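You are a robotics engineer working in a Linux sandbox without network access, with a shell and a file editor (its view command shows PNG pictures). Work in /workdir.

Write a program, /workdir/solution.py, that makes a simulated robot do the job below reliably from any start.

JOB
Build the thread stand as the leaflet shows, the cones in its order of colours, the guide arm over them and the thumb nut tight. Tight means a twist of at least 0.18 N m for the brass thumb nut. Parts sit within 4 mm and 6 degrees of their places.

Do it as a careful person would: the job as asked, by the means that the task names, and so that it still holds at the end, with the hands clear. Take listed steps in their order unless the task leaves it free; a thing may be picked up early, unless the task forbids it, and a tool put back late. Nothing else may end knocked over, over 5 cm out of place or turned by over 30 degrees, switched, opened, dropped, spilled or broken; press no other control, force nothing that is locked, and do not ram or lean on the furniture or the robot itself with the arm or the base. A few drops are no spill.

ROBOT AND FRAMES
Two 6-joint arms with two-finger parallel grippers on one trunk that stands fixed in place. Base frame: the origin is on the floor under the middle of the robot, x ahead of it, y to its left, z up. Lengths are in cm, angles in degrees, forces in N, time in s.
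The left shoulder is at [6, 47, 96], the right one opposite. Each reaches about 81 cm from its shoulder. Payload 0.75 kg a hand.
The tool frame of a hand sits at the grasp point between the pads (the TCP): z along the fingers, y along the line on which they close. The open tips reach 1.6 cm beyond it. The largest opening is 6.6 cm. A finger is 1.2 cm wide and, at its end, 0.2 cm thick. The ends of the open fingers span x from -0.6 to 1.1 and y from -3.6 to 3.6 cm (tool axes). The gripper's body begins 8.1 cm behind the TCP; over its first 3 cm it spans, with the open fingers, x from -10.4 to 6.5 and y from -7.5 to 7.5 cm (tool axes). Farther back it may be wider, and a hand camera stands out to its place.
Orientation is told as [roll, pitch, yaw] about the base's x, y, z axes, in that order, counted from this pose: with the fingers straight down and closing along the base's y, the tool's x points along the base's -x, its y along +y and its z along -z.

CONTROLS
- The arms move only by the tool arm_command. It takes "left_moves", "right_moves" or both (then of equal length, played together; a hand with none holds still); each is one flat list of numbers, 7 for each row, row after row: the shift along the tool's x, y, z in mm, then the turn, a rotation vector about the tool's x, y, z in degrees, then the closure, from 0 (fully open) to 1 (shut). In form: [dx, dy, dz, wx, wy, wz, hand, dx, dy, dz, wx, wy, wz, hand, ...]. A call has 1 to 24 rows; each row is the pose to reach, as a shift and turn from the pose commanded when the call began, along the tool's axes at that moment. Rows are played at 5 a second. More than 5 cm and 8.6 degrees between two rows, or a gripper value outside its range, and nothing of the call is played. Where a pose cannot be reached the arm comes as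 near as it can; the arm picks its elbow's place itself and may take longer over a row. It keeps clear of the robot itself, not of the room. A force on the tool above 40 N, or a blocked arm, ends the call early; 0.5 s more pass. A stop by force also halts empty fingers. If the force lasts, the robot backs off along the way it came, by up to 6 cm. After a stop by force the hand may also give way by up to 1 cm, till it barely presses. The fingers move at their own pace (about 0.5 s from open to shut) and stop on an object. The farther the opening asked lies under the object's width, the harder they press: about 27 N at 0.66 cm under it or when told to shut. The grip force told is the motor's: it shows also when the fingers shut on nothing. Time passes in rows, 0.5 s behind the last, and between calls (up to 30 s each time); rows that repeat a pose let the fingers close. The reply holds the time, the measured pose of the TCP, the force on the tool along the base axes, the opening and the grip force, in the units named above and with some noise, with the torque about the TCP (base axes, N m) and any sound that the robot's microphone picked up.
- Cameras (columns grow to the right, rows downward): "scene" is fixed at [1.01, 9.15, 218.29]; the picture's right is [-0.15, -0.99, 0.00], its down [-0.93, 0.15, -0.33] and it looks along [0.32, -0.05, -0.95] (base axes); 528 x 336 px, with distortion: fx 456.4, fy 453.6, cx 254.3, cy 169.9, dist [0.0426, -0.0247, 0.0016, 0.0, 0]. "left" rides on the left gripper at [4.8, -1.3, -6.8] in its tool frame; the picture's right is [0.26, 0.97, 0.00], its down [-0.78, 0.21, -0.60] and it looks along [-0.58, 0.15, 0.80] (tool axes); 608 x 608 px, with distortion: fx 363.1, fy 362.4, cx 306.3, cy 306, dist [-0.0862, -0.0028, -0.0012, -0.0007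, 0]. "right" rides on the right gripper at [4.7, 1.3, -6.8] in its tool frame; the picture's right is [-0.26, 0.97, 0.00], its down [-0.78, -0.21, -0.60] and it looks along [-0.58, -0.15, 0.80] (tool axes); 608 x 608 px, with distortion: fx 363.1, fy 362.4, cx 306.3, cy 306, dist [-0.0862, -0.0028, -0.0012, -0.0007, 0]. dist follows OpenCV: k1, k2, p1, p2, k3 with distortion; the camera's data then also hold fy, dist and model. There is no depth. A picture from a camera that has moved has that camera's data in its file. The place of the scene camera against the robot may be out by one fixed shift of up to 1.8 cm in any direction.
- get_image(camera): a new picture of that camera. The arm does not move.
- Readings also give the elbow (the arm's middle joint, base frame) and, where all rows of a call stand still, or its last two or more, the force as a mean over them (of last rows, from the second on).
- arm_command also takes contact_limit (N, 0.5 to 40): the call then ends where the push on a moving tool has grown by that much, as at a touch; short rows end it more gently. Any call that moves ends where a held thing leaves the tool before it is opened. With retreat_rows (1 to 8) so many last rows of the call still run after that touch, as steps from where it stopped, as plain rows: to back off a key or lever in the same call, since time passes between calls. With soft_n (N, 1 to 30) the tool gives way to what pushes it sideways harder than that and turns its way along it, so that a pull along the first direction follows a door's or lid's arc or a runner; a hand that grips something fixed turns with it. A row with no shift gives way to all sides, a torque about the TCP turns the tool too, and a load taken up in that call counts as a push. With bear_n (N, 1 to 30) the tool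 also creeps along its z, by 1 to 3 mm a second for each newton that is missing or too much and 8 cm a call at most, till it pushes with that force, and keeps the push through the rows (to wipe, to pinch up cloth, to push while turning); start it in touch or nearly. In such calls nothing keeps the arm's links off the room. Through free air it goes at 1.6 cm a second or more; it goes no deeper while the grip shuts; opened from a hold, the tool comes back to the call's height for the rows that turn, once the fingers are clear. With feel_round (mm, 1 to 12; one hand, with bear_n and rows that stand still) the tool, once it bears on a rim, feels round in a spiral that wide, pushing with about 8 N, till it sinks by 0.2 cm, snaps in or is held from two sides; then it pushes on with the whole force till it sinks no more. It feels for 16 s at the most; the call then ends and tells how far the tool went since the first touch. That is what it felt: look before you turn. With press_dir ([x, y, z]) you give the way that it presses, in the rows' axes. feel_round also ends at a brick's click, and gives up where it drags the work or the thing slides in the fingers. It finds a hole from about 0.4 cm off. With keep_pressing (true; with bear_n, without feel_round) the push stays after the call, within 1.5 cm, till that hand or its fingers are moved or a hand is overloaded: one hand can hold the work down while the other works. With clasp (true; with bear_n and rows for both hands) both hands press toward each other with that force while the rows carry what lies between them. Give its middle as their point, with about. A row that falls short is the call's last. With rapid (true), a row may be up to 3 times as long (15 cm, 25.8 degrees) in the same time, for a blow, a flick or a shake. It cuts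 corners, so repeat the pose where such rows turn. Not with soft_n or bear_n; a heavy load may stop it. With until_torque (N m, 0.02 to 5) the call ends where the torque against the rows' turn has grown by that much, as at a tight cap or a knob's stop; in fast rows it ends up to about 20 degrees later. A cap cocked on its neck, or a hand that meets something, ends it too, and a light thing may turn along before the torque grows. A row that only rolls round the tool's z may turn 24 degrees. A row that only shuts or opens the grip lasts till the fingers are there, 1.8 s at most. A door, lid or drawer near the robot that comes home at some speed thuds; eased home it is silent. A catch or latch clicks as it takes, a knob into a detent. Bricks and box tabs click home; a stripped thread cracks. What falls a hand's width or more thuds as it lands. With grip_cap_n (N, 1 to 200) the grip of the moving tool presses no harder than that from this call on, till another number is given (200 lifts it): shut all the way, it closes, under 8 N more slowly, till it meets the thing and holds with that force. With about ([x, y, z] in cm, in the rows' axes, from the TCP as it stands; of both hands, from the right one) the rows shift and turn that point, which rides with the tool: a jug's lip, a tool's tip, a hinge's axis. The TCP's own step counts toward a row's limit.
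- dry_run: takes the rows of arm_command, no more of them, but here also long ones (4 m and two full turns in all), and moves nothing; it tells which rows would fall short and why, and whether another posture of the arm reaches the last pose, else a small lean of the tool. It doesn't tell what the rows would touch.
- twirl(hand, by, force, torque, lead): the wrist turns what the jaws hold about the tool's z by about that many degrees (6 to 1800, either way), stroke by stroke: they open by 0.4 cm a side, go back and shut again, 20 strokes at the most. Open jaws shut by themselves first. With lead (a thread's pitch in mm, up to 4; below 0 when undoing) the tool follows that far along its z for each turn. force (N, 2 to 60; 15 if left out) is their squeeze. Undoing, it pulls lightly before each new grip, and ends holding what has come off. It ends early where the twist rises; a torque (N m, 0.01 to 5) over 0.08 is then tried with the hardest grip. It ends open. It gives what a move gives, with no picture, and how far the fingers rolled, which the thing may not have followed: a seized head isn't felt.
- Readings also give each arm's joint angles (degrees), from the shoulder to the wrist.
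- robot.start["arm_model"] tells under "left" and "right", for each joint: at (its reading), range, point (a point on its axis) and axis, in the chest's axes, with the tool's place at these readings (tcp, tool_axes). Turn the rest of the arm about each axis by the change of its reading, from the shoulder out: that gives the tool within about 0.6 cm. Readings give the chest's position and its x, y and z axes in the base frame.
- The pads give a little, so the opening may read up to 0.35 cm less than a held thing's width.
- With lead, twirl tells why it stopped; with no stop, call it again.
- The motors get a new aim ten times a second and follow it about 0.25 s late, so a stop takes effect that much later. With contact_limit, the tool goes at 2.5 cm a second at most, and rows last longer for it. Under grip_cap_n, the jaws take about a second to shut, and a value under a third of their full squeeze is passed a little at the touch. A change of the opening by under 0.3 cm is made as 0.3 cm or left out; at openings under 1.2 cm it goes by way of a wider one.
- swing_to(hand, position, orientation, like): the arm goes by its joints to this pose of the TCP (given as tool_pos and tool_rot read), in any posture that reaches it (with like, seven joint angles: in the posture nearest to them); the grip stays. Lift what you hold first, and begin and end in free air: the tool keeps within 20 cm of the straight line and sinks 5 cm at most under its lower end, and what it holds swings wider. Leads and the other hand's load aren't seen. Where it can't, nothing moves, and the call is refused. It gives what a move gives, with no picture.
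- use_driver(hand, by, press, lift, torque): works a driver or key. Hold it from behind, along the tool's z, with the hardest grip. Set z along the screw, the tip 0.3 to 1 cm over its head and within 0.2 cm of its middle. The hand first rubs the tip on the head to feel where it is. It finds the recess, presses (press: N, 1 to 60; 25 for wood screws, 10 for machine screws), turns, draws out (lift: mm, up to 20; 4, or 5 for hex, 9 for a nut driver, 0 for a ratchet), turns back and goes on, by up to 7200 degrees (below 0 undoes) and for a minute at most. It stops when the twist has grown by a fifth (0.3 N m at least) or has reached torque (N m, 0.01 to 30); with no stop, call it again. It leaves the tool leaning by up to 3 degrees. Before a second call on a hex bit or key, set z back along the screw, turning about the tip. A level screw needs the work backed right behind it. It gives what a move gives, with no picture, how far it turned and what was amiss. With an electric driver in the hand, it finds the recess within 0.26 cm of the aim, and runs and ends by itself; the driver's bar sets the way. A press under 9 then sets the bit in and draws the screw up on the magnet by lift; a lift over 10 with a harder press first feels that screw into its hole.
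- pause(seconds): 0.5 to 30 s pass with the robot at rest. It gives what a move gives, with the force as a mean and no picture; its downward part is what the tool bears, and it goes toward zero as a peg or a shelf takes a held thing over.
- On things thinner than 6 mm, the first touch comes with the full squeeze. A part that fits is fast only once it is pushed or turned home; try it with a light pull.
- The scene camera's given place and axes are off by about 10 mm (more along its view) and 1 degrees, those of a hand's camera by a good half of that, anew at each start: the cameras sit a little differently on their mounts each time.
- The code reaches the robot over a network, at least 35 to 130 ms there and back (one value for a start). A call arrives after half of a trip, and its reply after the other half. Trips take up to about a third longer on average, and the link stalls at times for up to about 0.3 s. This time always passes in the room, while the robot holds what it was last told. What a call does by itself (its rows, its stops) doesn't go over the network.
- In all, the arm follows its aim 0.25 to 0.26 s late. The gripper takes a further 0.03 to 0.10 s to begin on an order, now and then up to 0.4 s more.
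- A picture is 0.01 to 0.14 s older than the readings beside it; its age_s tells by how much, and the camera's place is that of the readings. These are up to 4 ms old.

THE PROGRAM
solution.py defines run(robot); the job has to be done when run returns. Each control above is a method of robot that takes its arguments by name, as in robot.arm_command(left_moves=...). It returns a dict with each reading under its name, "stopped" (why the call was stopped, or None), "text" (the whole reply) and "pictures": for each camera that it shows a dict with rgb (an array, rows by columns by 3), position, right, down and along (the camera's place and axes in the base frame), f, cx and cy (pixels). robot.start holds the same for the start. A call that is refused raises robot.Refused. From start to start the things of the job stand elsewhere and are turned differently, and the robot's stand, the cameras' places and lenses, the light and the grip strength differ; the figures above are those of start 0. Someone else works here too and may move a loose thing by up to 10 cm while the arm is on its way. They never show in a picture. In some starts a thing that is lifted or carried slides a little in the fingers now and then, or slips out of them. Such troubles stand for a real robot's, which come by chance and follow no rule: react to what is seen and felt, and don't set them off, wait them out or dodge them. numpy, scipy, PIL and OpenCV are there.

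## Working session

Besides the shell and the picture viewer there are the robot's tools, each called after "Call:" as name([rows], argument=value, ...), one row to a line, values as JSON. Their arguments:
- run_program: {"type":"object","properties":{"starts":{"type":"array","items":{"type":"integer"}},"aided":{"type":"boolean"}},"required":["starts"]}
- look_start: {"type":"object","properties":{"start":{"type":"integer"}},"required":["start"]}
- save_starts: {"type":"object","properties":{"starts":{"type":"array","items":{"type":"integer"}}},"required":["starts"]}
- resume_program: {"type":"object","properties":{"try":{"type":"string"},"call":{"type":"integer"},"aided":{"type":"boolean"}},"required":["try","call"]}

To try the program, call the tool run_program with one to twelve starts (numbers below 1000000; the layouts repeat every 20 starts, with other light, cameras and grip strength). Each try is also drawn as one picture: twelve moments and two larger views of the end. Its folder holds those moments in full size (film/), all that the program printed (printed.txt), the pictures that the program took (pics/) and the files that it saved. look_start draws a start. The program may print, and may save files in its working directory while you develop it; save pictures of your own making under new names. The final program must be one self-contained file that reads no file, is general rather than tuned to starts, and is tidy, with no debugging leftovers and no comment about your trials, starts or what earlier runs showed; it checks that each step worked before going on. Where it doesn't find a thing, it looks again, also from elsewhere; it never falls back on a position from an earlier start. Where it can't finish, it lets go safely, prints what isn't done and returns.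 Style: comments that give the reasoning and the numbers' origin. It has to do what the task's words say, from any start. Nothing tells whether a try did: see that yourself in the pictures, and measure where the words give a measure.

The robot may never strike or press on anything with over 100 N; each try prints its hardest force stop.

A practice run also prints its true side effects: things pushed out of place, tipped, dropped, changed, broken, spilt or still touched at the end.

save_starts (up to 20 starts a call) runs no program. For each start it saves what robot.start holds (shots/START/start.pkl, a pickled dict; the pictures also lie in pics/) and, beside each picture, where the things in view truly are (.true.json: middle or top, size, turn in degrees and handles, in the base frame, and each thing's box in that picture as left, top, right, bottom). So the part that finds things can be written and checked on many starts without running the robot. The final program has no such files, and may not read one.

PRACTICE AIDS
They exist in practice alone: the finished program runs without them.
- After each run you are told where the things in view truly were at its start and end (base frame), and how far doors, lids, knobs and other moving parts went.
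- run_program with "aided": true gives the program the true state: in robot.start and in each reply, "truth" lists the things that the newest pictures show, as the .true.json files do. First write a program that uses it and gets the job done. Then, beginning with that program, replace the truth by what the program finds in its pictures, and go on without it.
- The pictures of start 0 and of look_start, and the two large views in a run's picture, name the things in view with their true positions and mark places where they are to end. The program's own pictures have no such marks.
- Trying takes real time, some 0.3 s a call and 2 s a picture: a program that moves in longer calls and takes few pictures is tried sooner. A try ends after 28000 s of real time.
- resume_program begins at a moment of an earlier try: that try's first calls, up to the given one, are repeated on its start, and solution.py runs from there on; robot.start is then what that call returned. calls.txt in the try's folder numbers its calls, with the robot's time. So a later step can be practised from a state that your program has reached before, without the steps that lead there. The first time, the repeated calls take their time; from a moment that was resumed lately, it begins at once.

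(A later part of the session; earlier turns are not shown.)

```bash
cd /workdir; cat src/k_build.py
```

```text
# ---------------------------------------------------------------------------------------------
# The job
# ---------------------------------------------------------------------------------------------

BOSSES, SOCKET = [(0, PITCH), (0, 0), (0, -PITCH)], [(SOCKET_X, 0)]
# The leaflet's steps in their order: each kind's places on the base, left to right, and its height there.
STEPS = {SPINDLE: (BOSSES, PLATE_TOP), DISH: (BOSSES, BOSS_TOP), SLEEVE: (BOSSES, BOSS_TOP + DISH_TOP),
         CONE: (BOSSES, BOSS_TOP + DISH_FLOOR), MAST: (SOCKET, PLATE_TOP), GUIDE: (SOCKET, PLATE_TOP + MAST_SHOULDER),
         NUT: (SOCKET, PLATE_TOP + STUD_TOP - NUT_COLLAR)}
SPARE_TRIES = 8  # for each step, beyond one for each part
AWKWARD = 7.0  # the cost of a carry above which it pays to look for one in two stages


class Job(Hands):
    def __init__(self, robot):
        super().__init__(robot)
        self.seats, self.tight = {}, False
        self.roomy = {}  # the places at which loose parts have been found to have room enough

    def lookouts(self):
        """Go through the lookouts, with a picture at each."""
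        for arm in self.arms:
            self.park(self.other(arm))
            arm.set_opening(OPEN)
            for lookout in LOOKOUTS:
                self.travel(arm, self.posture(arm, *lookout))
                self.look(arm)
                yield lookout

    def survey(self):
        scene = self.scene
        for arm in self.arms:
            arm.line(raised(arm.tool, max(33 - arm.tool[2, 3], 0.5)))
        for _ in self.lookouts():
            pass
        for kind in (BASE, RACK):
            if not self.find(kind):
                raise Trouble(f"the {kind.name} isn't to be seen")
        if not self.search(lambda: scene.all(LEAFLET), apply(scene.one(BASE).place, [15, 0, 10])):
            raise Trouble("the leaflet isn't to be seen")
        for kind in SOUGHT:
            self.find(kind)
        self.park(self.arms[1])
        for _ in range(4):
            if scene.leaflet_hues is None:
                drawing = apply(scene.one(LEAFLET).place @ LEAFLET_FACE, [0, 10.5, 5])
                self.look_at(self.arms[0], [drawing], distances=(35,), anew=True)
        if scene.leaflet_hues is None:
            raise Trouble("the leaflet's colours can't be read")
        self.stock_rack()

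    def stock_rack(self):
        """The rack looks the same from both ends; the mast, which towers over one of them, tells them apart."""
        rack = self.scene.one(RACK)
        arm = min(self.arms, key=lambda arm: np.linalg.norm(rack.place[:3, 3] - arm.kin.shoulder))
        for _ in range(4):
            over_ends = [apply(rack.place, [0, y, 11]) for y in (-7, 7)]
            shot = self.look_at(arm, over_ends, distances=(30,), across=rack.place[:3, 1], anew=True)
            if not shot:
                continue
            ends = [Seat(rack, pose(None, [0, way * RACK_MAST, 0]), RACK_FLOOR) for way in (1, -1)]
            screens = self.scene.screens(shot)
            supports = [self.scene.fit(shot, end.linked, MAST.shape, None, screens, IN_A_HOLE)[0].support
                        for end in ends]
            if max(supports) > 0.45 and np.ptp(supports) > 0.12:
                break
        else:
            raise Trouble("the mast isn't to be seen in the rack")
        rack.place = rack.place @ pose(rz(180 * np.argmax(supports)))
        for kind, y in [(SPINDLE, y) for y in RACK_SPINDLES] + [(MAST, RACK_MAST)]:
            seat = Seat(rack, pose(None, [0, y, 0]), RACK_FLOOR, RACK_TOP)
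            place, link = seat.linked()
            thing = self.scene.add(kind, place, IN_A_HOLE, link)
            thing.seat = seat
            self.scene.measure(shot, thing)

    def search(self, found, near=None):
        """Look round a point, then all over the bench, until `found()` holds."""
        arms = [] if near is None else sorted(self.arms, key=lambda arm: np.linalg.norm(near - arm.kin.shoulder))
        for arm in 2 * arms:
            if not found():
                self.look_at(arm, [near], distances=(25, 33), dips=(40, 60), anew=True)
        lookouts = self.lookouts()
        while not found() and next(lookouts, None):
            pass
        return found()

    def find(self, kind):
        """See to it that all things of a kind are accounted for."""
        near = next((apply(stray.place, UP) for stray in self.scene.strays(kind)), None)
        return self.search(lambda: self.scene.count(kind) == (len(STEPS[kind][0]) if kind in STEPS else 1), near)

    def occupant(self, seat):
        return next((thing for thing in self.scene.things if thing.seat is seat), None)

    def nominal(self, kind):
        """Where the parts of a kind are to end."""
        spots, height = STEPS[kind]
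        return [self.scene.one(BASE).place @ pose(None, [*spot, height]) for spot in spots]

    def make_seats(self, kind):
        """Rods go into the base; all else goes onto a rod, which may lean a little."""
        base, (spots, height) = self.scene.one(BASE), STEPS[kind]
        if kind in RODS:
            entry = BOSS_TOP if kind is SPINDLE else SOCKET_TOP
            return [Seat(base, pose(None, [*spot, 0]), height, entry) for spot in spots]
        if spots is BOSSES:
            return [Seat(self.occupant(seat), np.eye(4), height - PLATE_TOP, SPINDLE_TOP)
                    for seat in self.seats[SPINDLE]]
        mast = self.occupant(self.seats[MAST][0])
        yaw = bearing((inv(mast.place) @ base.place)[:3, 0])
        entries = (STUD_TOP, TENON_TOP) if kind is GUIDE else (STUD_TOP,)
        return [Seat(mast, pose(rz(yaw - wrapped(yaw, 90))), height - PLATE_TOP, *entries)]

    def taking(self, thing, but=(), to_come=()):
        return stances(self.arms, self.room_at(thing.seat, [thing, *but], to_come), thing.kind, thing.place, thing.seat)

    def giving(self, kind, seat, but=()):
        return stances(self.arms, self.room_at(seat, but), kind, seat.place, seat)

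    @property
    def midway(self):
        """The spot in front of the base, which both hands reach well."""
        return self.scene.one(BASE).place @ pose(None, [-14, 0, 0])

    def bare_spots(self, thing, reserved=()):
        """Places on the bench where a part has 1.5 cm to spare; first those that are near midway and have 3 cm."""
        stand = [(kind, place) for kind in STEPS for place in self.nominal(kind)]
        kind, room = thing.kind, Room(self.scene, [thing], to_come=[*reserved, *stand])
        bare = cv2.morphologyEx(self.scene.bare.astype(np.uint8), cv2.MORPH_CLOSE, np.ones((5, 5)))
        on_the_bench = bare & (GRID[..., 0] > 26)  # and well back from its front edge
        outline = kind.shape.points[::5] * [1, 1, 0]
        for yaw in np.arange(0, kind.symmetry or 1, 30):
            mask = footprint(kind, yaw, 1.0)
            cover = cv2.filter2D(on_the_bench.astype(np.float32), -1, mask / mask.sum(), borderType=cv2.BORDER_CONSTANT)
            options, chosen = [], []
            for cell in GRID[::3, ::3][cover[::3, ::3] > 0.97]:
                place = pose(rz(yaw), [*cell, 0])
                spare = room.distances(np.c_[apply(place, outline), np.zeros(len(outline))]).min()
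                if spare > 1.5:
                    options.append((apart(place, self.midway) - 4 * min(spare, 3), place))
            for _, place in sorted(options, key=lambda option: option[0]):
                if len(chosen) < (3 if kind.symmetry else 8) and all(apart(place, other) > 6 for other in chosen):
                    chosen.append(place)
                    yield Seat(None, place, 0.0)

    def best_relay(self, thing, taking, giving=None, to_come=()):
        """The cheapest first stage of a carry that goes on to `giving`: its total cost, its spot and its stances."""
        room, options = Room(self.scene, [thing], to_come=to_come), [(np.inf, None, None, None)]
        for spot in self.bare_spots(thing, to_come) if taking and thing.kind not in RODS else ():
            there = stances(self.arms, room, thing.kind, spot.place)
            cost, first, second = best_carry(taking, there)
            options.append((cost + best_carry(there, giving or there)[0], spot, first, second))
        return min(options, key=lambda option: option[0])

    def carry(self, thing, seat, taking, giving):
        """Take a part and put it on a seat. If it won't go on, back off and come anew, watched from elsewhere."""
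        arm = giving.arm
        arm.set_opening(min(arm.opening, taking.grip.width + SLACK))
        self.travel(arm, taking.joints[-1])
        self.post_watcher(thing, seat, giving, taking.joints[:1])
        self.take(thing, taking)
        for last in (False, False, True):
            try:
                seen = self.put(seat, giving)
                break
            except Trouble as trouble:
                if last or isinstance(trouble, Slipped) or not arm.load:
                    raise
                print(f"{trouble}; trying again")
            self.back_off(arm)
            giving = self.stance_in_hand(arm, [seat])[1]
            self.post_watcher(thing, seat, giving, across=rz(giving.heading)[:, 0])
        if seat.parent:
            self.verify(thing, seat, seen)

    def stance_in_hand(self, arm, seats):
        """The first of the seats that a part can be brought to as it now sits in the hand, and the stance for it."""
        thing = arm.load
        self.check_load(arm, None, 0.1, 1.5)
        tilt = math.degrees(math.atan2(-thing.place[0, 2], -thing.place[2, 2]))
        for seat in seats:
            rise = max(hover(thing.kind, arm.grip), clearing(seat))
            option = best_stance(arm, self.room_at(seat), thing.kind, arm.grip, seat.place, tilt, rise)
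            if option:
                return seat, option
        raise Trouble(f"the {arm.side} arm can't set the {thing.kind.name} down as it holds it")

    def verify(self, thing, seat, seen):
        """The part has to show on its seat, within the job's 4 mm and 6 degrees less the doubt of the sighting."""
        sightings = thing.sightings - seen
        if not seen:
            thing.loosen(spread([0.2, 0.2, 0.5], [2, 2, 0]))
        if not self.search(lambda: thing.sightings > sightings, seat.place[:3, 3]):
            self.lose(thing)
            raise Trouble(f"the {thing.kind.name} isn't on its seat")
        foot, lean = self.offset(thing, seat)
        # A rod's foot shows poorly, but within 1 cm of a hole and as low as its floor it can only be in it.
        beside = np.linalg.norm(foot[:2]) > (1.0 if thing.kind in RODS else 0.35)
        if beside or not -0.7 < foot[2] - seat.height < 0.3 or lean > 5:
            thing.seat = Seat(seat.parent, seat.frame, foot[2], *seat.entries)
            raise Trouble(f"the {thing.kind.name} doesn't sit right")
        if thing.kind in RODS:
            self.scene.bed(thing)

    def lose(self, thing):
        """A part that has fallen is somewhere on the bench, most likely under where it was."""
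        place = thing.world
        thing.move_to(pose(rz(bearing(place[:3, 0])), [*place[:2, 3], 0]), None, spread([1, 1, 0.01], [0.1, 0.1, 5]))
        thing.seat, thing.misses = None, 1

    def let_fall(self, arm):
        """A part that slips out right over a seat may be caught by it, which is yet to be seen."""
        thing, arm.load = arm.load, None
        self.lose(thing)
        for seat in filter(None, [arm.source, *self.seats.get(thing.kind, [])]):
            if not self.occupant(seat) and apart(seat.place, thing.place) < 1.5:
                thing.move_to(*seat.linked(), IN_A_HOLE)
                thing.seat, thing.misses = seat, 1

    def back_off(self, arm):
        """Straight up is free wherever the hands work: rods, holes and parts all stand upright."""
        if not arm.load:
            arm.set_opening(max(arm.width, arm.grip.width) + SLACK if arm.closure > 0.99 else arm.opening)
        for _ in range(6):
            to_things, to_other = self.room_for(arm).gaps(arm, arm.q, arm.width, loaded=True)
            if to_things < 2 and to_other > 0:
                arm.rise(2.5)

    def set_down(self, arm):
        """Put what a hand holds back into the rack, or on the bare bench."""
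        thing = arm.load
        seat, giving = self.stance_in_hand(arm, [arm.source] if thing.kind in RODS else self.bare_spots(thing))
        self.post_watcher(thing, seat, giving)
        self.put(seat, giving)

    def lay_down(self, arm):
        """The last resort for a part that can't be made out or set upright: lower it to the bench as it hangs."""
        thing, room = arm.load, self.room_for(arm)
        lowest = np.r_[thing.world[:2, 3], apply(thing.world, thing.kind.shape.points)[:, 2].min()]
        for spot in self.bare_spots(thing):
            tool = pose(None, spot.place[:3, 3] - lowest) @ arm.tool
            low, high = (arm.joints_for(raised(tool, height)) for height in (0, 5))
            if all(allowed(arm, q) and room.gap(arm, q, arm.grip.width + SLACK, loaded=True, tips_low=True) > 0.3
                   for q in (low, high)):
                self.travel(arm, high)
                arm.line(tool, speed=3, free=False)
                arm.set_opening(arm.grip.width + SLACK)
                self.let_fall(arm)
                return arm.rise(5)
        raise Trouble(f"there is no room for the {thing.kind.name} on the bench")

    def stand_clear(self):
        for arm in self.arms:
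            if arm.has_lost_load:
                self.let_fall(arm)
            self.back_off(arm)

    def empty_hands(self):
        self.stand_clear()
        for arm, get_rid in itertools.product(self.arms, (self.set_down, self.set_down, self.lay_down)):
            try:
                if arm.load:
                    get_rid(arm)
            except Trouble as trouble:
                print(trouble)
                self.stand_clear()
        if any(arm.load for arm in self.arms):
            raise Trouble("a hand can't be emptied")
        if self.part and self.part.seat and self.part.misses:
            self.verify(self.part, self.part.seat, False)

    def suits(self, thing, seat):
        """A part that hangs on a seat has to be put right there; a cone goes where the leaflet shows its colour."""
        def hangs_on(part):
            return bool(part.seat) and part.seat.parent is seat.parent and part.seat.frame is seat.frame

        if any(map(hangs_on, self.scene.all(thing.kind))):
            return hangs_on(thing)
        if thing.kind is CONE:
            return np.argmax(np.array(self.scene.leaflet_hues) @ thing.hue) == self.seats[CONE].index(seat)
        return True

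    def advance(self, kind, seats):
        """Bring one part of a kind onto one of the open seats, or a stage nearer to it."""
        scene = self.scene
        self.find(kind)
        parts = [thing for thing in scene.all(kind)
                 if thing.seat not in self.seats[kind] and thing not in scene.strays(kind)]
        taking = {thing: self.taking(thing) for thing in parts}
        giving = {seat: self.giving(kind, seat) for seat in seats}
        carries = {(thing, seat): best_carry(taking[thing], giving[seat])
                   for thing in parts for seat in seats if self.suits(thing, seat)}
        if not carries:
            raise Trouble(f"no {kind.name} is to be found for the open seats")
        # Parts are dealt out to the seats as a whole, so that no hard pair is left over for the end.
        deals = [[pair for pair in zip(order, seats) if pair in carries]
                 for order in itertools.permutations(parts + [None] * len(seats), len(seats))]
        deal = min(deals, key=lambda deal: sum(min(carries[pair][0], 2 * AWKWARD) - 100 for pair in deal))
        # The seat that is hardest to reach is served first, while its neighbours are low.
        hardship = {pair: carries[pair][2].cost if carries[pair][2] else -1 - (not taking[pair[0]]) for pair in deal}
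        thing, seat = max(deal, key=hardship.get)
        cost, first, second = carries[thing, seat]
        if cost > AWKWARD:
            relay = self.best_relay(thing, taking[thing], giving[seat])
            if relay[0] + 1 < cost:
                return self.carry(thing, *relay[1:])
        if not first:
            return self.make_room(thing, seat)
        self.carry(thing, seat, first, second)

    def make_room(self, thing, seat):
        """Move a loose part that keeps the fingers from this one or its seat, else one that is in the way midway."""
        loose = [other for other in self.scene.things if other.kind in STEPS and not other.seat and other is not thing]

        def ways(*but):
            return min(len(self.taking(thing, but)), len(self.giving(thing.kind, seat, but)))

        near = sorted(loose, key=lambda other: min(apart(other.place, thing.place), apart(other.place, seat.place)))[:3]
        movers = sorted((other for other in near if ways(other) > ways()), key=ways, reverse=True)
        movers += sorted(loose, key=lambda other: apart(other.place, self.midway))[:2]
        for other in movers:
            _, spot, first, second = self.best_relay(other, self.taking(other), to_come=[(thing.kind, self.midway)])
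            if spot and apart(spot.place, other.place) > 3:
                self.carry(other, spot, first, second)
                return self.look_at(first.arm, [self.midway[:3, 3]], distances=(33,), dips=(60,))
        raise Trouble(f"neither hand can get the {thing.kind.name} to its seat")

    def clear_ahead(self, kind):
        """Move away, while they can still be reached, the later parts that the growing stand would hem in."""
        order = list(STEPS)
        for thing in self.scene.things:
            judged = thing in self.roomy and apart(thing.place, self.roomy[thing]) < 1.5
            if thing.kind in order[order.index(kind) + 1:] and not (thing.seat or thing.misses or judged):
                earlier = order[:order.index(thing.kind)]
                gone = [other for other in self.scene.things if other.kind in earlier]
                standing = earlier + [thing.kind] * (STEPS[thing.kind][0] is BOSSES)
                to_come = [(k, place) for k in standing for place in self.nominal(k)]
                later = min((option.cost for option in self.taking(thing, gone, to_come).values()), default=np.inf)
                if later > 3:
                    taking = self.taking(thing)
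                    relay = self.best_relay(thing, taking, to_come=to_come)
                    if not relay[1] or relay[2].cost + 1 > later:
                        continue
                    self.carry(thing, *relay[1:])
                self.roomy[thing] = thing.place

    def persist(self, done, act, tries):
        """Act until a step is done. After any trouble the hands are emptied and the bench is seen afresh."""
        upset = False
        for _ in range(tries):
            try:
                if upset:
                    self.empty_hands()
                upset = False
                if done():
                    return
                act()
            except Trouble as trouble:
                print(trouble)
                upset = True
        if upset or not done():
            raise Trouble("too many tries have failed")

    def install(self, kind):
        seats = self.seats[kind] = self.make_seats(kind)

        def act():
            self.clear_ahead(kind)
            self.advance(kind, [seat for seat in seats if not self.occupant(seat)])

        self.persist(lambda: all(map(self.occupant, seats)), act, len(seats) + SPARE_TRIES)

    def tighten(self):
        seat = self.seats[NUT][0]
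        if not self.occupant(seat):
            return self.install(NUT)
        twist = Spanner(self, self.occupant(seat)).screw_down()
        if twist < TIGHT:
            raise Trouble("the thumb nut hasn't come down tight on the guide arm")
        self.tight, seat.height = True, Spanner.HOME
        print(f"the thumb nut holds a twist of {twist:.2f} N m")

    def build(self):
        self.persist(lambda: self.scene.all(MAST), self.survey, 3)
        for kind in STEPS:
            self.install(kind)
        self.persist(lambda: self.tight, self.tighten, 5)

    def undone(self):
        """What is missing or out of place, as last seen."""
        faults = []
        for kind, (spots, _) in STEPS.items():
            right = 0
            for seat in filter(self.occupant, self.seats.get(kind, [])):
                foot, lean = self.offset(self.occupant(seat), seat)
                turn = max(lean, abs(self.skew(self.occupant(seat))))
                right += np.linalg.norm(foot - seat.height * UP) < 0.4 and turn < 6
            if right < len(spots):
                faults.append(f"{kind.name}: {right} of {len(spots)} in place")
        return faults + ["the thumb nut isn't tight"] * (not self.tight)

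    def finish(self):
        """Empty the hands, look the stand over and take the arms out of the way."""
        def look_over():
            for arm in self.arms if self.scene.all(BASE) else ():
                stand = [apply(self.scene.one(BASE).place, [2, 0, z]) for z in (3, 22)]
                self.look_at(arm, stand, distances=(36,), dips=(25, 40))
                self.park(arm)

        for action in (self.empty_hands, self.empty_hands, look_over):
            try:
                action()
            except Trouble as trouble:
                print(trouble)


def run(robot):
    job = Job(robot)
    try:
        job.build()
    except Exception as trouble:  # whatever it was, no part may be left hanging in a hand
        print(f"giving up: {trouble}")
    job.finish()
    faults = job.undone()
    print("not done: " + "; ".join(faults) if faults else "the thread stand is built")
```

```bash
cd /workdir; cat src/i_job.py
```

```text
# ---------------------------------------------------------------------------------------------
# The robot's skills: looking, travelling, taking a part and putting it on its seat
# ---------------------------------------------------------------------------------------------

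# Tool poses of the left arm (x, y, z, heading, tilt), mirrored for the right one. They are high enough to
# clear anything in the kit, cover the bench between them, and differ enough to show the joints' errors.
LOOKOUTS = [(33, 8, 34, -10, -8), (36, 10, 30, -12, 20), (28, 24, 32, -40, 5), (32, 27, 36, 5, -12),
            (48, 30, 35, 0, -5), (50, 24, 33, -85, -10)]
PARKING = (22, 34, 34, -25, 0)
RODS = (SPINDLE, MAST)


def loose_in_hand(thing, grip, slide, turn):
    """The doubt of a held part: it can slide between the pads and turn about their axis, but hardly else."""
    lever = carried(np.eye(6), -thing.place[:3, :3] @ grip.point)
    sideways, awry = min(slide / 3, 0.04), min(turn / 3, 0.5 + turn / 15)
    return lever @ spread([slide, sideways, slide], [awry, turn, awry]) @ lever.T


def aim_within(thing):
    """A cone's bore is wide; the chamfers that lead the other parts are 0.1 cm."""
    return 0.25 if thing.kind is CONE else 0.08


class Hands:
    def __init__(self, robot):
        self.robot, self.belief, self.rng = robot, Belief(), np.random.default_rng(1)
        self.arms = [Arm(self, "left"), Arm(self, "right")]
        self.scene = Scene(self.belief, self.arms)
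        self.watcher = None  # the idle arm, while its camera is on the seat that the other one serves
        self.part = None  # the part that a hand has last reached for

    def call(self, control, **arguments):
        try:
            reply = getattr(self.robot, control)(**arguments)
        except self.robot.Refused as refusal:
            raise Refusal(f"{control} was refused: {refusal}")
        for arm in self.arms:
            arm.take_readings(reply)
        return reply

    def other(self, arm):
        return self.arms[arm is self.arms[0]]

    def look(self, *arms):
        """All pictures are taken before any is worked on, since the joints creep meanwhile."""
        arms = [arm for arm in arms if arm]
        pictures = [self.robot.get_image(camera=arm.side)["pictures"][arm.side] for arm in arms]
        shots = [self.scene.develop(arm, picture) for arm, picture in zip(arms, pictures)]
        for shot in shots:
            self.scene.take_in(shot)
        return shots

    def sees(self, thing, *arms):
        return any(thing in shot.seen for shot in self.look(*arms))

    def posture(self, arm, x, y, z, heading, tilt):
        side = 1 if arm.side == "left" else -1
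        return arm.joints_for(pose(grip_axes(side * heading, tilt), [x, side * y, z]))

    def room_for(self, arm, but=()):
        other = self.other(arm)
        return Room(self.scene, but, arm_balls(other, other.q, other.width))

    def travel(self, arm, q, ask_for_room=True):
        """Go to a posture by a clear way. If there is none, or the arm is stopped, the other one makes room."""
        if not allowed(arm, q):
            raise Trouble(f"the {arm.side} arm doesn't reach there")
        for last in (False, True):
            try:
                path = route(arm, q, self.room_for(arm), self.rng)
                if path is None:
                    raise Trouble(f"no clear way for the {arm.side} arm")
                for waypoint in path:
                    if np.abs(waypoint - arm.q).max() > 0.3 or not arm.synced:
                        arm.swing(waypoint)
                return
            except Trouble as trouble:
                if last or isinstance(trouble, Slipped):
                    raise
            if ask_for_room and not self.other(arm).load:
                self.park(self.other(arm), False)

    def park(self, arm, ask_for_room=True):
        self.travel(arm, self.posture(arm, *PARKING), ask_for_room)

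    def viewpoints(self, arm, targets, room, screens, across=None, distances=(19, 25, 33), dips=(12, 25, 40, 60),
                   anew=False):
        """Postures from which the arm's camera sees the target points, the best first. Seen at a right angle
        to the level direction `across`, they show just what another camera can't tell: the depth."""
        middle, found = np.mean(targets, 0), []
        radial = bearing(middle - arm.kin.shoulder)
        for heading, dip, distance in itertools.product(radial + np.arange(-90, 91, 15), dips, distances):
            # The camera looks 36 degrees above the fingers; the targets go 10 degrees below its axis,
            # where the fingers hide nothing.
            R = grip_axes(heading, 90 - dip - 36 + 10)
            ray = rz(bearing(R @ arm.seat[:3, 2])) @ rot([0, dip * DEG, 0])[:, 0]
            eye = middle - distance * ray
            q = arm.joints_for(pose(R, eye - R @ arm.seat[:3, 3]))
            if allowed(arm, q) and abs(q[4]) > 8:  # with a straight wrist, the robot may split the roll another way
                cost = distance / 15 + abs(dip - 25) / 50 + abs(heading - radial) / 200
                if across is not None:
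                    cost += 1.2 / max(abs(math.sin((bearing(ray) - bearing(across)) * DEG)), 0.2)
                if anew:
                    cost += sum(2 for before in arm.eyes[-4:] if angle(middle - before, ray) < 20)
                found.append((cost + 6 * hidden_by(screens, eye, np.array(targets)).mean(), q))
        found.sort(key=lambda option: option[0])
        return (q for _, q in found if room.gap(arm, q, OPEN) > 2)

    def take_up(self, arm, viewpoints):
        """Go to the first of the viewpoints that can be reached."""
        for q in itertools.islice(viewpoints, 5):
            try:
                self.travel(arm, q)
            except Slipped:
                raise
            except Trouble:
                continue
            arm.set_opening(OPEN)
            arm.eyes.append(apply(arm.tool, arm.seat[:3, 3]))
            return True
        return False

    def look_at(self, arm, targets, **options):
        screens = [(thing.kind.shape, thing.world, 0.2) for thing in self.scene.things
                   if np.linalg.norm(thing.world[:2, 3] - np.mean(targets, 0)[:2]) > 1.5]
        if self.take_up(arm, self.viewpoints(arm, targets, self.room_for(arm), screens, **options)):
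            return self.look(arm)[0]
        return None

    def post_watcher(self, thing, seat, giving, postures=(), across=None):
        """Put the idle arm where it sees the part meet its seat from the side, clear of the other's postures.
        With `across`, it goes to a new place, from where that direction shows."""
        arm, watcher = giving.arm, self.other(giving.arm)
        balls = [arm_balls(arm, q, 4.0) for q in [arm.q, *postures, *giving.joints[[0, -1]]]]
        balls += [outline_balls(thing.kind, seat.at(height))[::4] for height in (seat.height, seat.entry + 2)]
        room = Room(self.scene, (), np.vstack(balls))
        tool = giving.grip.tool(seat.at(seat.entry), giving.heading, giving.tilt)
        targets = [seat.at(seat.entry + h)[:3, 3] for h in (-1.5, 0, 0.8, thing.kind.height / 4)]
        screens = [(HAND, tool, 0.5)] + [(other.kind.shape, other.world, 0.2) for other in self.scene.things
                                         if other not in (thing, seat.parent, *self.touched_at(seat))]
        anew, across = across is not None, rz(giving.heading)[:, 0] if across is None else across
        if seat.parent and self.take_up(watcher, self.viewpoints(watcher, targets, room, screens, across, anew=anew)):
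            self.watcher = watcher
        else:
            self.watcher = None
            self.park(watcher)

    def touched_at(self, seat):
        """The rod that a seat is on, with all that is on it already."""
        on_a_rod = seat and seat.parent and seat.parent.kind in RODS
        return [seat.parent] + self.scene.riders(seat.parent) if on_a_rod else []

    def room_at(self, seat, but=(), to_come=()):
        """What a hand has to keep clear of at a seat: of all that is on its rod, only the guide arm's bar."""
        touched = self.touched_at(seat)
        bars = [(CROSS_BAR, thing.place) for thing in touched if thing.kind is GUIDE and thing not in but]
        return Room(self.scene, [*touched, *but], to_come=[*to_come, *bars])

    def take(self, thing, stance):
        """Come down on a part, looking again on the way in case it has been moved, grip it and lift it."""
        arm, grip, kind = stance.arm, stance.grip, thing.kind
        planned, lift = thing.place.copy(), max(clearing(thing.seat), 3.0)
        self.part, arm.grip = thing, grip

        def goal(height):
            turned = wrapped(bearing(thing.place[:3, 0]) - bearing(planned[:3, 0])) if kind.symmetry else 0
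            return raised(grip.tool(thing.place, stance.heading + turned, stance.tilt), height)

        def check(doubt):
            if not thing.seat:
                thing.loosen(spread([doubt, doubt, 0], [0, 0, 5 * doubt * bool(kind.symmetry)]))
            if not self.sees(thing, arm):
                thing.misses += 1
            if thing.misses or np.linalg.norm(apply(thing.place, grip.point) - apply(planned, grip.point)) > 0.8:
                raise Trouble(f"the {kind.name} isn't where it was")

        top = max(hover(kind, grip), clearing(thing.seat) * bool(self.touched_at(thing.seat)))
        self.travel(arm, arm.joints_for(goal(top)))
        arm.set_opening(grip.width + SLACK)
        check(0.15)
        arm.line(goal(hover(kind, grip) - 2.2))
        check(0.03)
        arm.settle(goal(0), 0.15, PAD, speed=5)
        check(0.03)
        if np.linalg.norm(arm.miss(goal(0), PAD)[:3]) > 0.25:
            arm.settle(goal(0), 0.2, PAD)
        arm.set_opening(0)
        if not grip.fits(arm.width):
            raise Trouble(f"the fingers shut to {arm.width:.1f} cm on the {kind.name}")
        held = inv(arm.tool) @ thing.place
        held[1, 3] -= apply(held, grip.point)[1]  # the fingers centre it
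        arm.load, arm.load_width, arm.source = thing, arm.width, thing.seat
        thing.place, thing.holder, thing.seat = held, arm, None
        self.belief.renew(thing.slot, loose_in_hand(thing, grip, 0.1, 0.9 if kind in RODS else 1.5))
        arm.views = 0
        arm.rise(lift)
        self.check_load(arm)

    def check_load(self, arm, watcher=None, slide=0.0, turn=0.0):
        """Measure how the part sits in the hand, where it may have slid and turned by about so much (cm, degrees),
        or by more if the pictures say so. As a rule the watcher's view goes first: it is the more telling one."""
        thing, grip = arm.load, arm.grip
        arm.check_grip()
        thing.loosen(loose_in_hand(thing, grip, max(slide, 0.015), max(turn, 0.1)))
        shots = self.look(arm, watcher)[::-1]
        jumps = [loose_in_hand(thing, grip, *jump) for jump in ((0.2, 3), (0.6, 9))]
        jumped = self.scene.grant_jump(shots, thing, jumps)
        for wider in (0, 1, 1):
            arm.views = 1 if jumped or slide or wider else arm.views + 1
            doubt = wider * loose_in_hand(thing, grip, 1.0, 18)
            thing.loosen(doubt)
            # The hand's own camera sees the part the same way each time, errors included, so that tells ever less.
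            if any([self.scene.measure(shot, thing, worth=arm.views ** -2.0 if shot.arm is arm else 1.0)
                    for shot in jumped or shots]):
                return
            thing.loosen(-doubt)
        raise Trouble(f"the {thing.kind.name} can't be made out in the {arm.side} hand")

    def blind_side(self, thing, seat):
        """The largest level doubt of a part's foot against its seat, as a vector (cm)."""
        slope = held_against(thing.frame, lambda: seat.parent.frame(seat.frame @ pose(None, UP * seat.entry)))()[1][:2]
        values, vectors = np.linalg.eigh(slope @ self.belief.cov @ slope.T)
        return np.r_[vectors[:, 1] * math.sqrt(values[1]), 0]

    def tool_over(self, seat, stance, height, aside=(0, 0, 0)):
        """The tool's pose that puts the part in hand on the seat's axis, turned as the stance has it."""
        thing, target = stance.arm.load, seat.at(height)
        turned = target[:3, :3].T @ grip_axes(stance.heading, stance.tilt) @ thing.place[:3, :3]
        yaw = math.degrees(math.atan2(turned[1, 0] - turned[0, 1], turned[0, 0] + turned[1, 1]))
        if thing.kind.symmetry:
            yaw -= wrapped(yaw, thing.kind.symmetry)
        return pose(None, aside) @ target @ pose(rz(yaw)) @ inv(thing.place)

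    def offset(self, thing, seat):
        """A part's foot in the seat's frame, and the angle between their axes."""
        relative = inv(seat.at(0)) @ thing.world
        return relative[:3, 3], angle(relative[:3, 2], UP)

    def skew(self, thing):
        """How far a part is turned against the base (degrees)."""
        turn = bearing(thing.place[:3, 0]) - bearing(self.scene.one(BASE).place[:3, 0])
        return wrapped(turn, thing.kind.symmetry) if thing.kind.symmetry else 0

    def line_up(self, seat, stance, height, aside):
        arm, foot = stance.arm, stance.arm.load.place[:3, 3]
        for _ in range(3):
            arm.settle(self.tool_over(seat, stance, height, aside), aim_within(arm.load), foot, speed=4, tries=3)
            self.check_load(arm, self.watcher)
            miss = arm.miss(self.tool_over(seat, stance, height, aside), foot)
            if np.linalg.norm(miss[:2]) < aim_within(arm.load) and np.linalg.norm(miss[3:5]) < 1.2 * DEG:
                return

    def watch_anew(self, seat, stance):
        """Move the watcher to where it shows what the pictures so far have told least."""
        arm = stance.arm
        self.post_watcher(arm.load, seat, stance, across=self.blind_side(arm.load, seat))
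        self.check_load(arm, self.watcher)

    def feel_after(self, seat, arm):
        """Where the part's foot has got to in the seat's frame, after a touch that may have shifted both."""
        if self.touched_at(seat):
            self.scene.jostle(seat.parent)
        self.check_load(arm, self.watcher, 0.05, 0.5)
        return self.offset(arm.load, seat)[0]

    def stir(self, seat, stance, height, shift=0.35, lean=1.2):
        """Under a light push, lead the part twice round its place, by up to `shift` cm and `lean` degrees.
        That slips it off a rim or a ledge, and frees it where it binds."""
        arm, goal = stance.arm, self.tool_over(seat, stance, height)
        foot = pose(None, arm.load.place[:3, 3])
        twists = [np.r_[shift * rz(45 * k)[:, 0], lean * DEG * (rz(-45 * k)[:, 0] + UP * math.sin(k))]
                  * min(k / 2, (16 - k) / 2, 1) for k in range(17)]
        arm.follow([nudged(goal @ foot, twist) @ inv(foot) for twist in twists], free=False)

    def enter(self, seat, stance, entry):
        """Thread the part onto its seat. The arm gives about 1 cm for 7 N, so a miss only presses lightly.
        After two misses the aim goes round the place that the cameras tell, in case they are a little out."""
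        arm, thing = stance.arm, stance.arm.load
        depth, enough = min(0.9, entry - seat.height + 0.3), min(0.45, 0.6 * (entry - seat.height))
        for misses, turn in enumerate((0, 0, 0, 180, 90, 270)):
            if misses == 1 or (misses == 0 and np.linalg.norm(self.blind_side(thing, seat)) > 1.2 * aim_within(thing)):
                self.watch_anew(seat, stance)
            aside = rz(turn) @ unit(self.blind_side(thing, seat)) * 1.6 * aim_within(thing) * (misses > 1)
            self.line_up(seat, stance, entry + 0.45, aside)
            arm.line(self.tool_over(seat, stance, entry - depth, aside), speed=2, free=False)
            for stirred in (False, True):
                foot = self.feel_after(seat, arm)
                if np.linalg.norm(foot[:2]) > 0.8:  # no part gets down beside its seat nearer than 1 cm
                    break
                if foot[2] < entry - enough:
                    return
                if not stirred:
                    self.stir(seat, stance, entry - depth)
            arm.rise(entry + 1.0 - foot[2], speed=3)
        raise Trouble(f"the {thing.kind.name} won't go onto its seat")

    def let_go(self, arm, seat):
        """Open the fingers. The part drops by what it still lacked, and settles within its play."""
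        thing, arm.load = arm.load, None
        place, link = thing.frame()
        lacking, tilt = place[2, 3] - seat.place[2, 3], 2.5 if thing.kind is GUIDE else 1.0
        doubt = spread([0.1, 0.1, 0.1 + abs(lacking) / 2], [tilt, tilt, tilt * bool(thing.kind.symmetry)])
        thing.move_to(raised(place, -lacking), link, doubt)
        thing.seat = seat if seat.parent else None
        arm.set_opening(arm.grip.width + SLACK)
        if self.touched_at(seat):
            self.scene.jostle(seat.parent)

    def put(self, seat, stance):
        """Put the part in hand on a seat and let go; tells whether it shows there. Once it is threaded on, it is
        let go even if it binds, since it is mostly the hand that cocks it."""
        arm, thing = stance.arm, stance.arm.load
        self.travel(arm, arm.joints_for(self.tool_over(seat, stance, seat.entry + 2)))
        self.check_load(arm, self.watcher, 0.04, 0.4)
        for entry in seat.entries:
            self.enter(seat, stance, entry)
        for press in (0.8, 1.3, None):  # cm: up to 9 N
            arm.line(self.tool_over(seat, stance, seat.height - 0.2), speed=4, free=False)
            height = self.feel_after(seat, arm)[2]
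            if height < seat.height + 0.2 or not press:
                break
            self.stir(seat, stance, height - press)
        self.let_go(arm, seat)
        arm.rise(max(hover(thing.kind, stance.grip), clearing(seat)), speed=8, free=True)
        return self.sees(thing, arm, self.watcher)
```

```bash
cd /workdir; cat src/e_scene.py
```

```text
# ---------------------------------------------------------------------------------------------
# The scene: finding things, and keeping track of them from picture to picture
# ---------------------------------------------------------------------------------------------

CELL = 0.4  # cm; the maps of the bench cover what the arms can reach in front of the robot
GRID = np.stack(np.meshgrid(np.arange(18, 86, CELL), np.arange(-66, 60, CELL), indexing="ij"), -1)
# For each kind that is found by its colour: how many there are, and the height at which it is widest.
SOUGHT = {BASE: (1, 1.0), RACK: (1, 2.2), CONE: (3, 4.0), DISH: (3, 0.5), SLEEVE: (3, 1.6),
          GUIDE: (1, 0.8), NUT: (1, 0.9)}
# How far a fitted outline may be off because the model is simpler than the thing (cm, degrees).
ROUGHNESS = {LEAFLET: spread(0.06, 0.15), CONE: spread(0.05, 0.4), RACK: spread(0.04, 0.2)}
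FINE = spread(0.015, 0.08)
IN_A_HOLE = spread(0.03, [0.6, 0.6, 1.5])  # 0.3 mm of play in a hole 3 cm deep


def hue_of(tones):
    """Log colours without their brightness, as directions."""
    return unit(tones - tones.mean(-1, keepdims=True) + 1e-9)


def footprint(kind, yaw, grow=0.0):
    """The kind's solids from above as a mask on the grid's cells, with its origin in the middle."""
    half = int((np.linalg.norm(kind.shape.points[:, :2], axis=1).max() + 2.5) / CELL)
    cells = np.stack(np.meshgrid(*[np.arange(-half, half + 1) * CELL] * 2, indexing="ij"), -1) @ rz(yaw)[:2, :2]
    gaps = [np.linalg.norm(np.maximum(np.abs(cells - frame[:2, 3]) - size[:2], 0), axis=2) - size[3]
            for frame, size in kind.solids]
    return (np.min(gaps, 0) <= grow).astype(np.float32)


class Shot:
    """A picture with the arm that took it, and what it showed."""

    def __init__(self, arm, view):
        self.arm, self.view, self.fits = arm, view, {}
        self.seen, self.missed = set(), set()

    @property
    def camera(self):
        return self.arm.tool @ self.arm.camera_seat()

    def pixels(self, points):
        return self.view.lens.project(apply(inv(self.camera), points))


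class Scene:
    def __init__(self, belief, arms):
        self.belief, self.arms, self.things = belief, arms, []
        self.rng = np.random.default_rng(0)
        self.bench_colour, self.leaflet_hues = {}, None
        self.bare = np.zeros(GRID.shape[:2], bool)  # cells that have been seen as bare bench
        heights = np.ix_([arm.slot.start + 8 for arm in arms], [arm.slot.start + 8 for arm in arms])
        belief.cov[heights] += BENCH_HEIGHT_DOUBT ** 2

    def all(self, kind):
        return [thing for thing in self.things if thing.kind is kind]

    def one(self, kind):
        return max(self.all(kind), key=lambda thing: thing.sightings, default=None)

    def count(self, kind):
        """How many things of a kind are accounted for."""
        return len(self.all(kind)) - len(self.strays(kind))

    def strays(self, kind):
        """Loose things that were gone when last looked for, or that only one picture has shown."""
        return [thing for thing in self.all(kind)
                if (thing.misses or thing.sightings < 2) and not thing.seat and not thing.holder]

    def add(self, kind, place, doubt, link=None):
        self.things.append(Thing(self.belief, kind, place, doubt, link))
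        return self.things[-1]

    def unknown_solids(self):
        """What isn't modelled is given a wide berth: the wall behind the leaflet, and the gear that lies
        beyond the rack's end, which is lower than 12 cm."""
        leaflet, rack, solids = self.one(LEAFLET), self.one(RACK), []
        if leaflet:
            solids.append(cuboid(21, 60, -150, 150, 0, 100, pose(None, leaflet.place[:3, 3])))
        if rack:
            solids.append(cuboid(5, 40, -80, -19, 0, 12, pose(None, rack.place[:3, 3])))
        return solids

    def riders(self, thing):
        return [other for other in self.things if other.seat and other.seat.parent is thing]

    def jostle(self, rod):
        """A rod that has been touched may lean by its play (0.8 degrees), and takes along what is on it."""
        link = self.belief.blank().T
        for thing in [rod] + self.riders(rod):
            link[thing.slot] = carried(np.eye(6), thing.place[:3, 3] - apply(rod.place, 1.5 * UP))
            thing.loosen(spread(0.02, [0.5, 0.5, 1.0 * bool(thing.kind.symmetry)]) * (thing is not rod))
        self.belief.cov += link @ spread(0, [0.4, 0.4, 1.5 * bool(rod.kind.symmetry)]) @ link.T

    def bed(self, rod):
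        """A rod that is home has its foot in the middle of its hole's floor."""
        seat = rod.seat
        relation = held_against(rod.frame, lambda: seat.parent.frame(seat.frame))
        information = np.diag([600.0] * 3 + [0.0] * 3)  # within 0.04 cm, the play; nothing is said of its lean
        self.belief.absorb(relation, pose(rod.place[:3, :3], seat.place[:3, 3]), information, np.zeros(6))

    def screens(self, shot, but=()):
        """All that can hide a thing. Margins cover what is rough in the hands' shapes and places."""
        screens = [(thing.kind.shape, thing.world, 0.03) for thing in self.things if thing not in but]
        for arm in self.arms:
            own = arm is shot.arm
            screens += [(shape, place, 0.08 if own else 0.35) for shape, place in arm.fingers(arm.tool)]
            screens += [] if own else [(HAND, arm.tool, 0.5)]
        return screens

    def develop(self, arm, picture):
        """Make a shot of a picture: find the bench's colour in it, and mask the fingers."""
        arm.read_picture(picture)
        shot = Shot(arm, View(picture))
        view = shot.view
        ground = ring(GRID[::4, ::4].reshape(-1, 2), 0)
        ground = ground[(ground[:, 0] > 25) & (ground[:, 0] < 60) & (np.abs(ground[:, 1]) < 35)]
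        ground = ground[view.inside(shot.pixels(ground))]
        ground = ground[~hidden_by(self.screens(shot), shot.camera[:3, 3], ground)]
        if len(ground) > 30:
            colours = pick(view.rgb, shot.pixels(ground)[None])[0]
            colours = colours[(colours.min(1) > 0.75 * colours.max(1)) & (colours.min(1) > 60)]
            if len(colours) > 30:
                self.bench_colour[arm] = np.median(colours, 0)
        view.bench_colour = self.bench_colour.get(arm, view.bench_colour)
        if arm.seatings < 3 and arm.width > 6:
            arm.seatings += self.seat_camera(shot)
            view.maps.clear()
        for shape, place in arm.fingers(arm.tool):
            for _, _, corners in shape.pieces:
                between = np.vstack([corners + s * (np.roll(corners, 4, 0) - corners) for s in (0, 0.25, 0.5)])
                cv2.fillConvexPoly(view.free, cv2.convexHull(shot.pixels(apply(place, between)).astype(np.int32)), 0)
        view.free = cv2.erode(view.free, np.ones((7, 7)))
        return shot

    def fit(self, shot, frame, shape, paint, screens, roughness):
        """Fit a shape at `frame`; gives the fit and a function that takes it into the belief."""
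        relation = held_against(frame, shot.arm.camera_frame)
        place, slope = relation()
        doubt = slope @ self.belief.cov @ slope.T + roughness
        fit = Fit(shot.view, shot.camera, shape, paint, place, doubt, screens, self.rng)

        def accept(worth=1.0):
            damping = worth * np.linalg.inv(np.eye(6) + fit.information @ roughness)
            self.belief.absorb(relation, fit.place, damping @ fit.information, damping @ fit.pull)

        return fit, accept

    def seat_camera(self, shot):
        """The open fingers, in the camera's own picture, tell how it sits on the hand."""
        shape = Shape()
        for tip, side in zip(FINGER_TIPS, (1, -1)):
            shape.loft(np.reshape(tip.pieces[0][2], (2, 4, 3)) + [0, side * shot.arm.width / 2, 0], skip=(0,))
        fit, accept = self.fit(shot, shot.arm.frame, shape, "black", [], spread(0.06, 0.4))
        shot.fits["fingers"] = fit
        if fit.support > 0.6 and fit.contrast > 0.6:
            accept()
            return True
        return False

    def fit_thing(self, shot, thing, screens):
        return self.fit(shot, thing.frame, thing.kind.shape, thing.kind.paint, screens, ROUGHNESS.get(thing.kind, FINE))

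    def grant_jump(self, shots, thing, jumps):
        """Grant the least of the `jumps`, each a doubt, with which the thing fits clearly better in some picture.
        Gives the pictures with the best fit first, or none if the thing has stayed put."""
        def fits(jump):
            thing.loosen(jump)
            found = [self.fit_thing(shot, thing, self.screens(shot, [thing]))[0] for shot in shots]
            thing.loosen(-jump)
            return found

        best, granted = fits(0), None
        for jump in jumps:
            if all(fit.support > 0.6 and fit.surprise < 3 for fit in best if fit.in_view):
                break
            wider = fits(jump)
            if any(new.support > 0.5 and (new.evidence > 1.2 * old.evidence + 1.5 or old.surprise > 4)
                   for old, new in zip(best, wider)):
                best, granted = wider, jump
        if granted is None:
            return []
        thing.loosen(granted)
        return sorted(shots, key=lambda shot: -best[shots.index(shot)].support)

    def measure(self, shot, thing, strict=False, worth=1.0):
        """Look for a thing where it is expected. A thing that is new has to show more plainly."""
        kind = thing.kind
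        screens = self.screens(shot, [thing] + [stray for stray in self.strays(kind) if strict and stray.misses])
        fit, accept = self.fit_thing(shot, thing, screens)
        shot.fits[thing] = fit
        if strict:
            plain = fit.support > 0.55 and fit.contrast > (0.3 if kind is LEAFLET else 0.45) and fit.share > 0.55
            plain = plain and (kind in (BASE, LEAFLET) or self.stands_free(thing, fit.place))
        else:
            # A thing in a hand is known to be there, and the hand's shadow may take its colour away.
            vouched = fit.contrast > 0.4 or not kind.paint or (thing.holder and fit.in_view and fit.blur < 8)
            plain = fit.support > (0.4 if vouched else 0.5)
        # A wide search finds a few edges anywhere; it has to rest on a good part of the thing, or on a close view.
        if plain and fit.surprise < 5 and (fit.blur < 8 or fit.share > 0.3 or fit.edges.weight.sum() > 35):
            accept(worth)
            shot.seen.add(thing)
            thing.sightings, thing.misses = thing.sightings + 1, 0
            if kind is CONE:
                thread = apply(thing.world, np.outer(np.arange(2, 7.5, 0.5), UP))
                thing.hue = thing.hue + self.hue_at(shot, thread, screens)
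            return True
        if fit.in_view and fit.share > 0.55:
            shot.missed.add(thing)
            thing.misses += 1
        return False

    def stands_free(self, thing, place):
        """No thing can be where another one is."""
        others = Room(self, [other for other in self.things if other is thing or other.misses], surroundings=False)
        points = apply(place, thing.kind.shape.points[::3])
        return np.quantile(others.distances(np.c_[points, np.zeros(len(points))]), 0.1) > 0.05

    @staticmethod
    def hue_at(shot, points, screens):
        """The sum of the hues at those of the points that are in plain view."""
        px = shot.pixels(points)
        plain = shot.view.inside(px) & ~hidden_by(screens, shot.camera[:3, 3], points)
        return plain @ hue_of(pick(shot.view.balanced(), px[None])[0])

    def track(self, shot):
        """Big fixed things go first: they pin the camera down, which narrows the search for the rest."""
        order = {BASE: 0, RACK: 1, LEAFLET: 3, SPINDLE: 4, MAST: 4}
        for thing in sorted(self.things, key=lambda thing: order.get(thing.kind, 2)):
            if not thing.holder:
                self.measure(shot, thing)

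    def from_above(self, shot, height, image):
        """An image laid onto the level plane at a height, and where that plane is in plain view."""
        px = shot.pixels(np.dstack([GRID, np.full(GRID.shape[:2], height)]))
        return pick(image, px), pick(shot.view.free, px) * shot.view.inside(px)

    def guesses(self, shot, kind):
        """Poses at which a patch of the kind's colour has about its footprint, the best first."""
        height = SOUGHT[kind][1]
        paint, clear = self.from_above(shot, height, shot.view.paint(kind.paint))
        cells = np.argwhere(clear * paint > 0.2)
        known = [(thing.kind.shape, thing.world, 0.3) for thing in self.things
                 if thing.seat or thing.holder or not thing.misses]
        taken = cells[hidden_by(known, shot.camera[:3, 3], ring(GRID[tuple(cells.T)], height))]
        clear[tuple(taken.T)] = 0
        evidence = (2 * paint - 1) * clear
        yaws = np.arange(0, kind.symmetry or 1, 6)
        scores = []
        for yaw in yaws:
            inner = footprint(kind, yaw, -0.3 * (not kind.symmetry))
            outer = footprint(kind, yaw, 2.2) - footprint(kind, yaw, 0.9)
            template = 0.6 * inner / inner.sum() - 0.4 * outer / outer.sum()
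            scores.append(cv2.filter2D(evidence, -1, template, borderType=cv2.BORDER_CONSTANT))
        scores, found = np.array(scores), []
        while len(found) < SOUGHT[kind][0] + 3 and scores.max() > 0.4:
            k, i, j = np.unravel_index(scores.argmax(), scores.shape)
            found.append(pose(rz(yaws[k]), [*GRID[i, j], 0]))
            near = np.linalg.norm(GRID - GRID[i, j], axis=2) < max(kind.shape.radius * 0.8, 2)
            scores[np.abs(wrapped(yaws - yaws[k])) < 40] *= ~near
        return found

    def discover(self, shot, kind):
        """Add the things of a kind that this picture shows and that aren't known yet."""
        for guess in self.guesses(shot, kind):
            if len(self.all(kind)) == SOUGHT[kind][0] and not set(self.strays(kind)) - shot.seen:
                break
            # The guess was made through this camera, so it shares the camera's errors.
            camera, slope = shot.arm.camera_frame()
            link = carried(slope, guess[:3, 3] - camera[:3, 3])
            ray = guess[:3, 3] - camera[:3, 3]
            link[:2] -= np.outer(ray[:2] / ray[2], link[2])
            link[2:5] = 0
            link[5] *= bool(kind.symmetry)
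            reach = 0.4 + 0.2 * kind.shape.radius
            self.try_out(shot, kind, guess, spread([reach, reach, 0.01], [0.1, 0.1, 5 * bool(kind.symmetry)]), link)

    def try_out(self, shot, kind, place, doubt, link):
        """Test a guess. If all of its kind are known already, it is the nearest one that went missing."""
        trial = self.add(kind, place, doubt, link)
        found = self.measure(shot, trial, strict=True)
        if found and len(self.all(kind)) <= SOUGHT.get(kind, (1,))[0]:
            return
        self.things.remove(trial)
        shot.missed.discard(trial)
        shot.seen.discard(trial)
        if found:
            thing = min((stray for stray in self.strays(kind) if stray not in shot.seen),
                        key=lambda stray: (not stray.misses, np.linalg.norm(stray.place[:3, 3] - trial.place[:3, 3])))
            turn = wrapped(bearing(thing.place[:3, 0]) - bearing(trial.place[:3, 0]))
            thing.move_to(*trial.frame(pose(rz(turn - wrapped(turn, kind.symmetry or 360)))), np.zeros((6, 6)))
            thing.hue, shot.fits[thing] = trial.hue, shot.fits[trial]
            shot.seen.add(thing)
            shot.missed.discard(thing)
            for rider in self.riders(thing):
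                rider.move_to(*rider.seat.linked(), IN_A_HOLE)
        self.belief.drop_last()

    def map_bench(self, shot):
        """Note where the picture shows bare bench: grey, and neither much lighter nor darker than the rest."""
        tone, clear = self.from_above(shot, 0.0, shot.view.balanced())
        self.bare |= (clear > 0.9) & (np.ptp(tone, axis=2) < 0.09) & (tone.mean(2) > -0.35) & (tone.mean(2) < 0.12)

    def take_in(self, shot):
        """All that is done with any picture: track what is known, and look for what is missing."""
        self.track(shot)
        for kind, (count, _) in SOUGHT.items():
            if (kind is BASE or self.all(BASE)) and self.count(kind) < count:
                self.discover(shot, kind)
            if kind is BASE and self.all(BASE) and not self.all(LEAFLET):
                # The leaflet stands behind the base, facing the robot.
                place, link = self.one(BASE).frame(pose(None, [11, 0, 0]))
                self.try_out(shot, LEAFLET, place, spread([2.5, 6, 0.01], [0.1, 0.1, 2.5]), link)
        if self.all(BASE):
            self.map_bench(shot)
        if self.leaflet_hues is None and self.one(LEAFLET) in shot.seen:
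            self.read_leaflet(shot)

    def read_leaflet(self, shot):
        """The cones are the three big patches of colour in the drawing of the finished stand, lower left."""
        left, up = np.meshgrid(np.arange(18, 3, -0.1), np.arange(8, 1.5, -0.1))
        leaflet = self.one(LEAFLET)
        points = apply(leaflet.place @ LEAFLET_FACE, np.dstack([0 * left, left, up]))
        px = shot.pixels(points)
        if not (shot.view.inside(px).all() and pick(shot.view.free, px).min() > 0.5) or hidden_by(
                self.screens(shot, [leaflet]), shot.camera[:3, 3], points[::8, ::8].reshape(-1, 3)).any():
            return
        tone = pick(shot.view.balanced(), px)
        tone -= np.median(tone, (0, 1))  # the paper's own tint
        mask = cv2.erode((np.ptp(tone, axis=2) > 0.45).astype(np.uint8), np.ones((3, 3)))
        _, labels, stats, middles = cv2.connectedComponentsWithStats(mask)
        areas = np.r_[stats[1:, cv2.CC_STAT_AREA], 0, 0, 0, 0]
        largest = np.argsort(-areas)[:4]
        if areas[largest[2]] > max(100, 2 * areas[largest[3]]):  # 1 square cm; a drawn cone has about 3
            patches = sorted(largest[:3] + 1, key=lambda label: middles[label, 0])
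            self.leaflet_hues = [unit(hue_of(tone[labels == label]).sum(0)) for label in patches]
```

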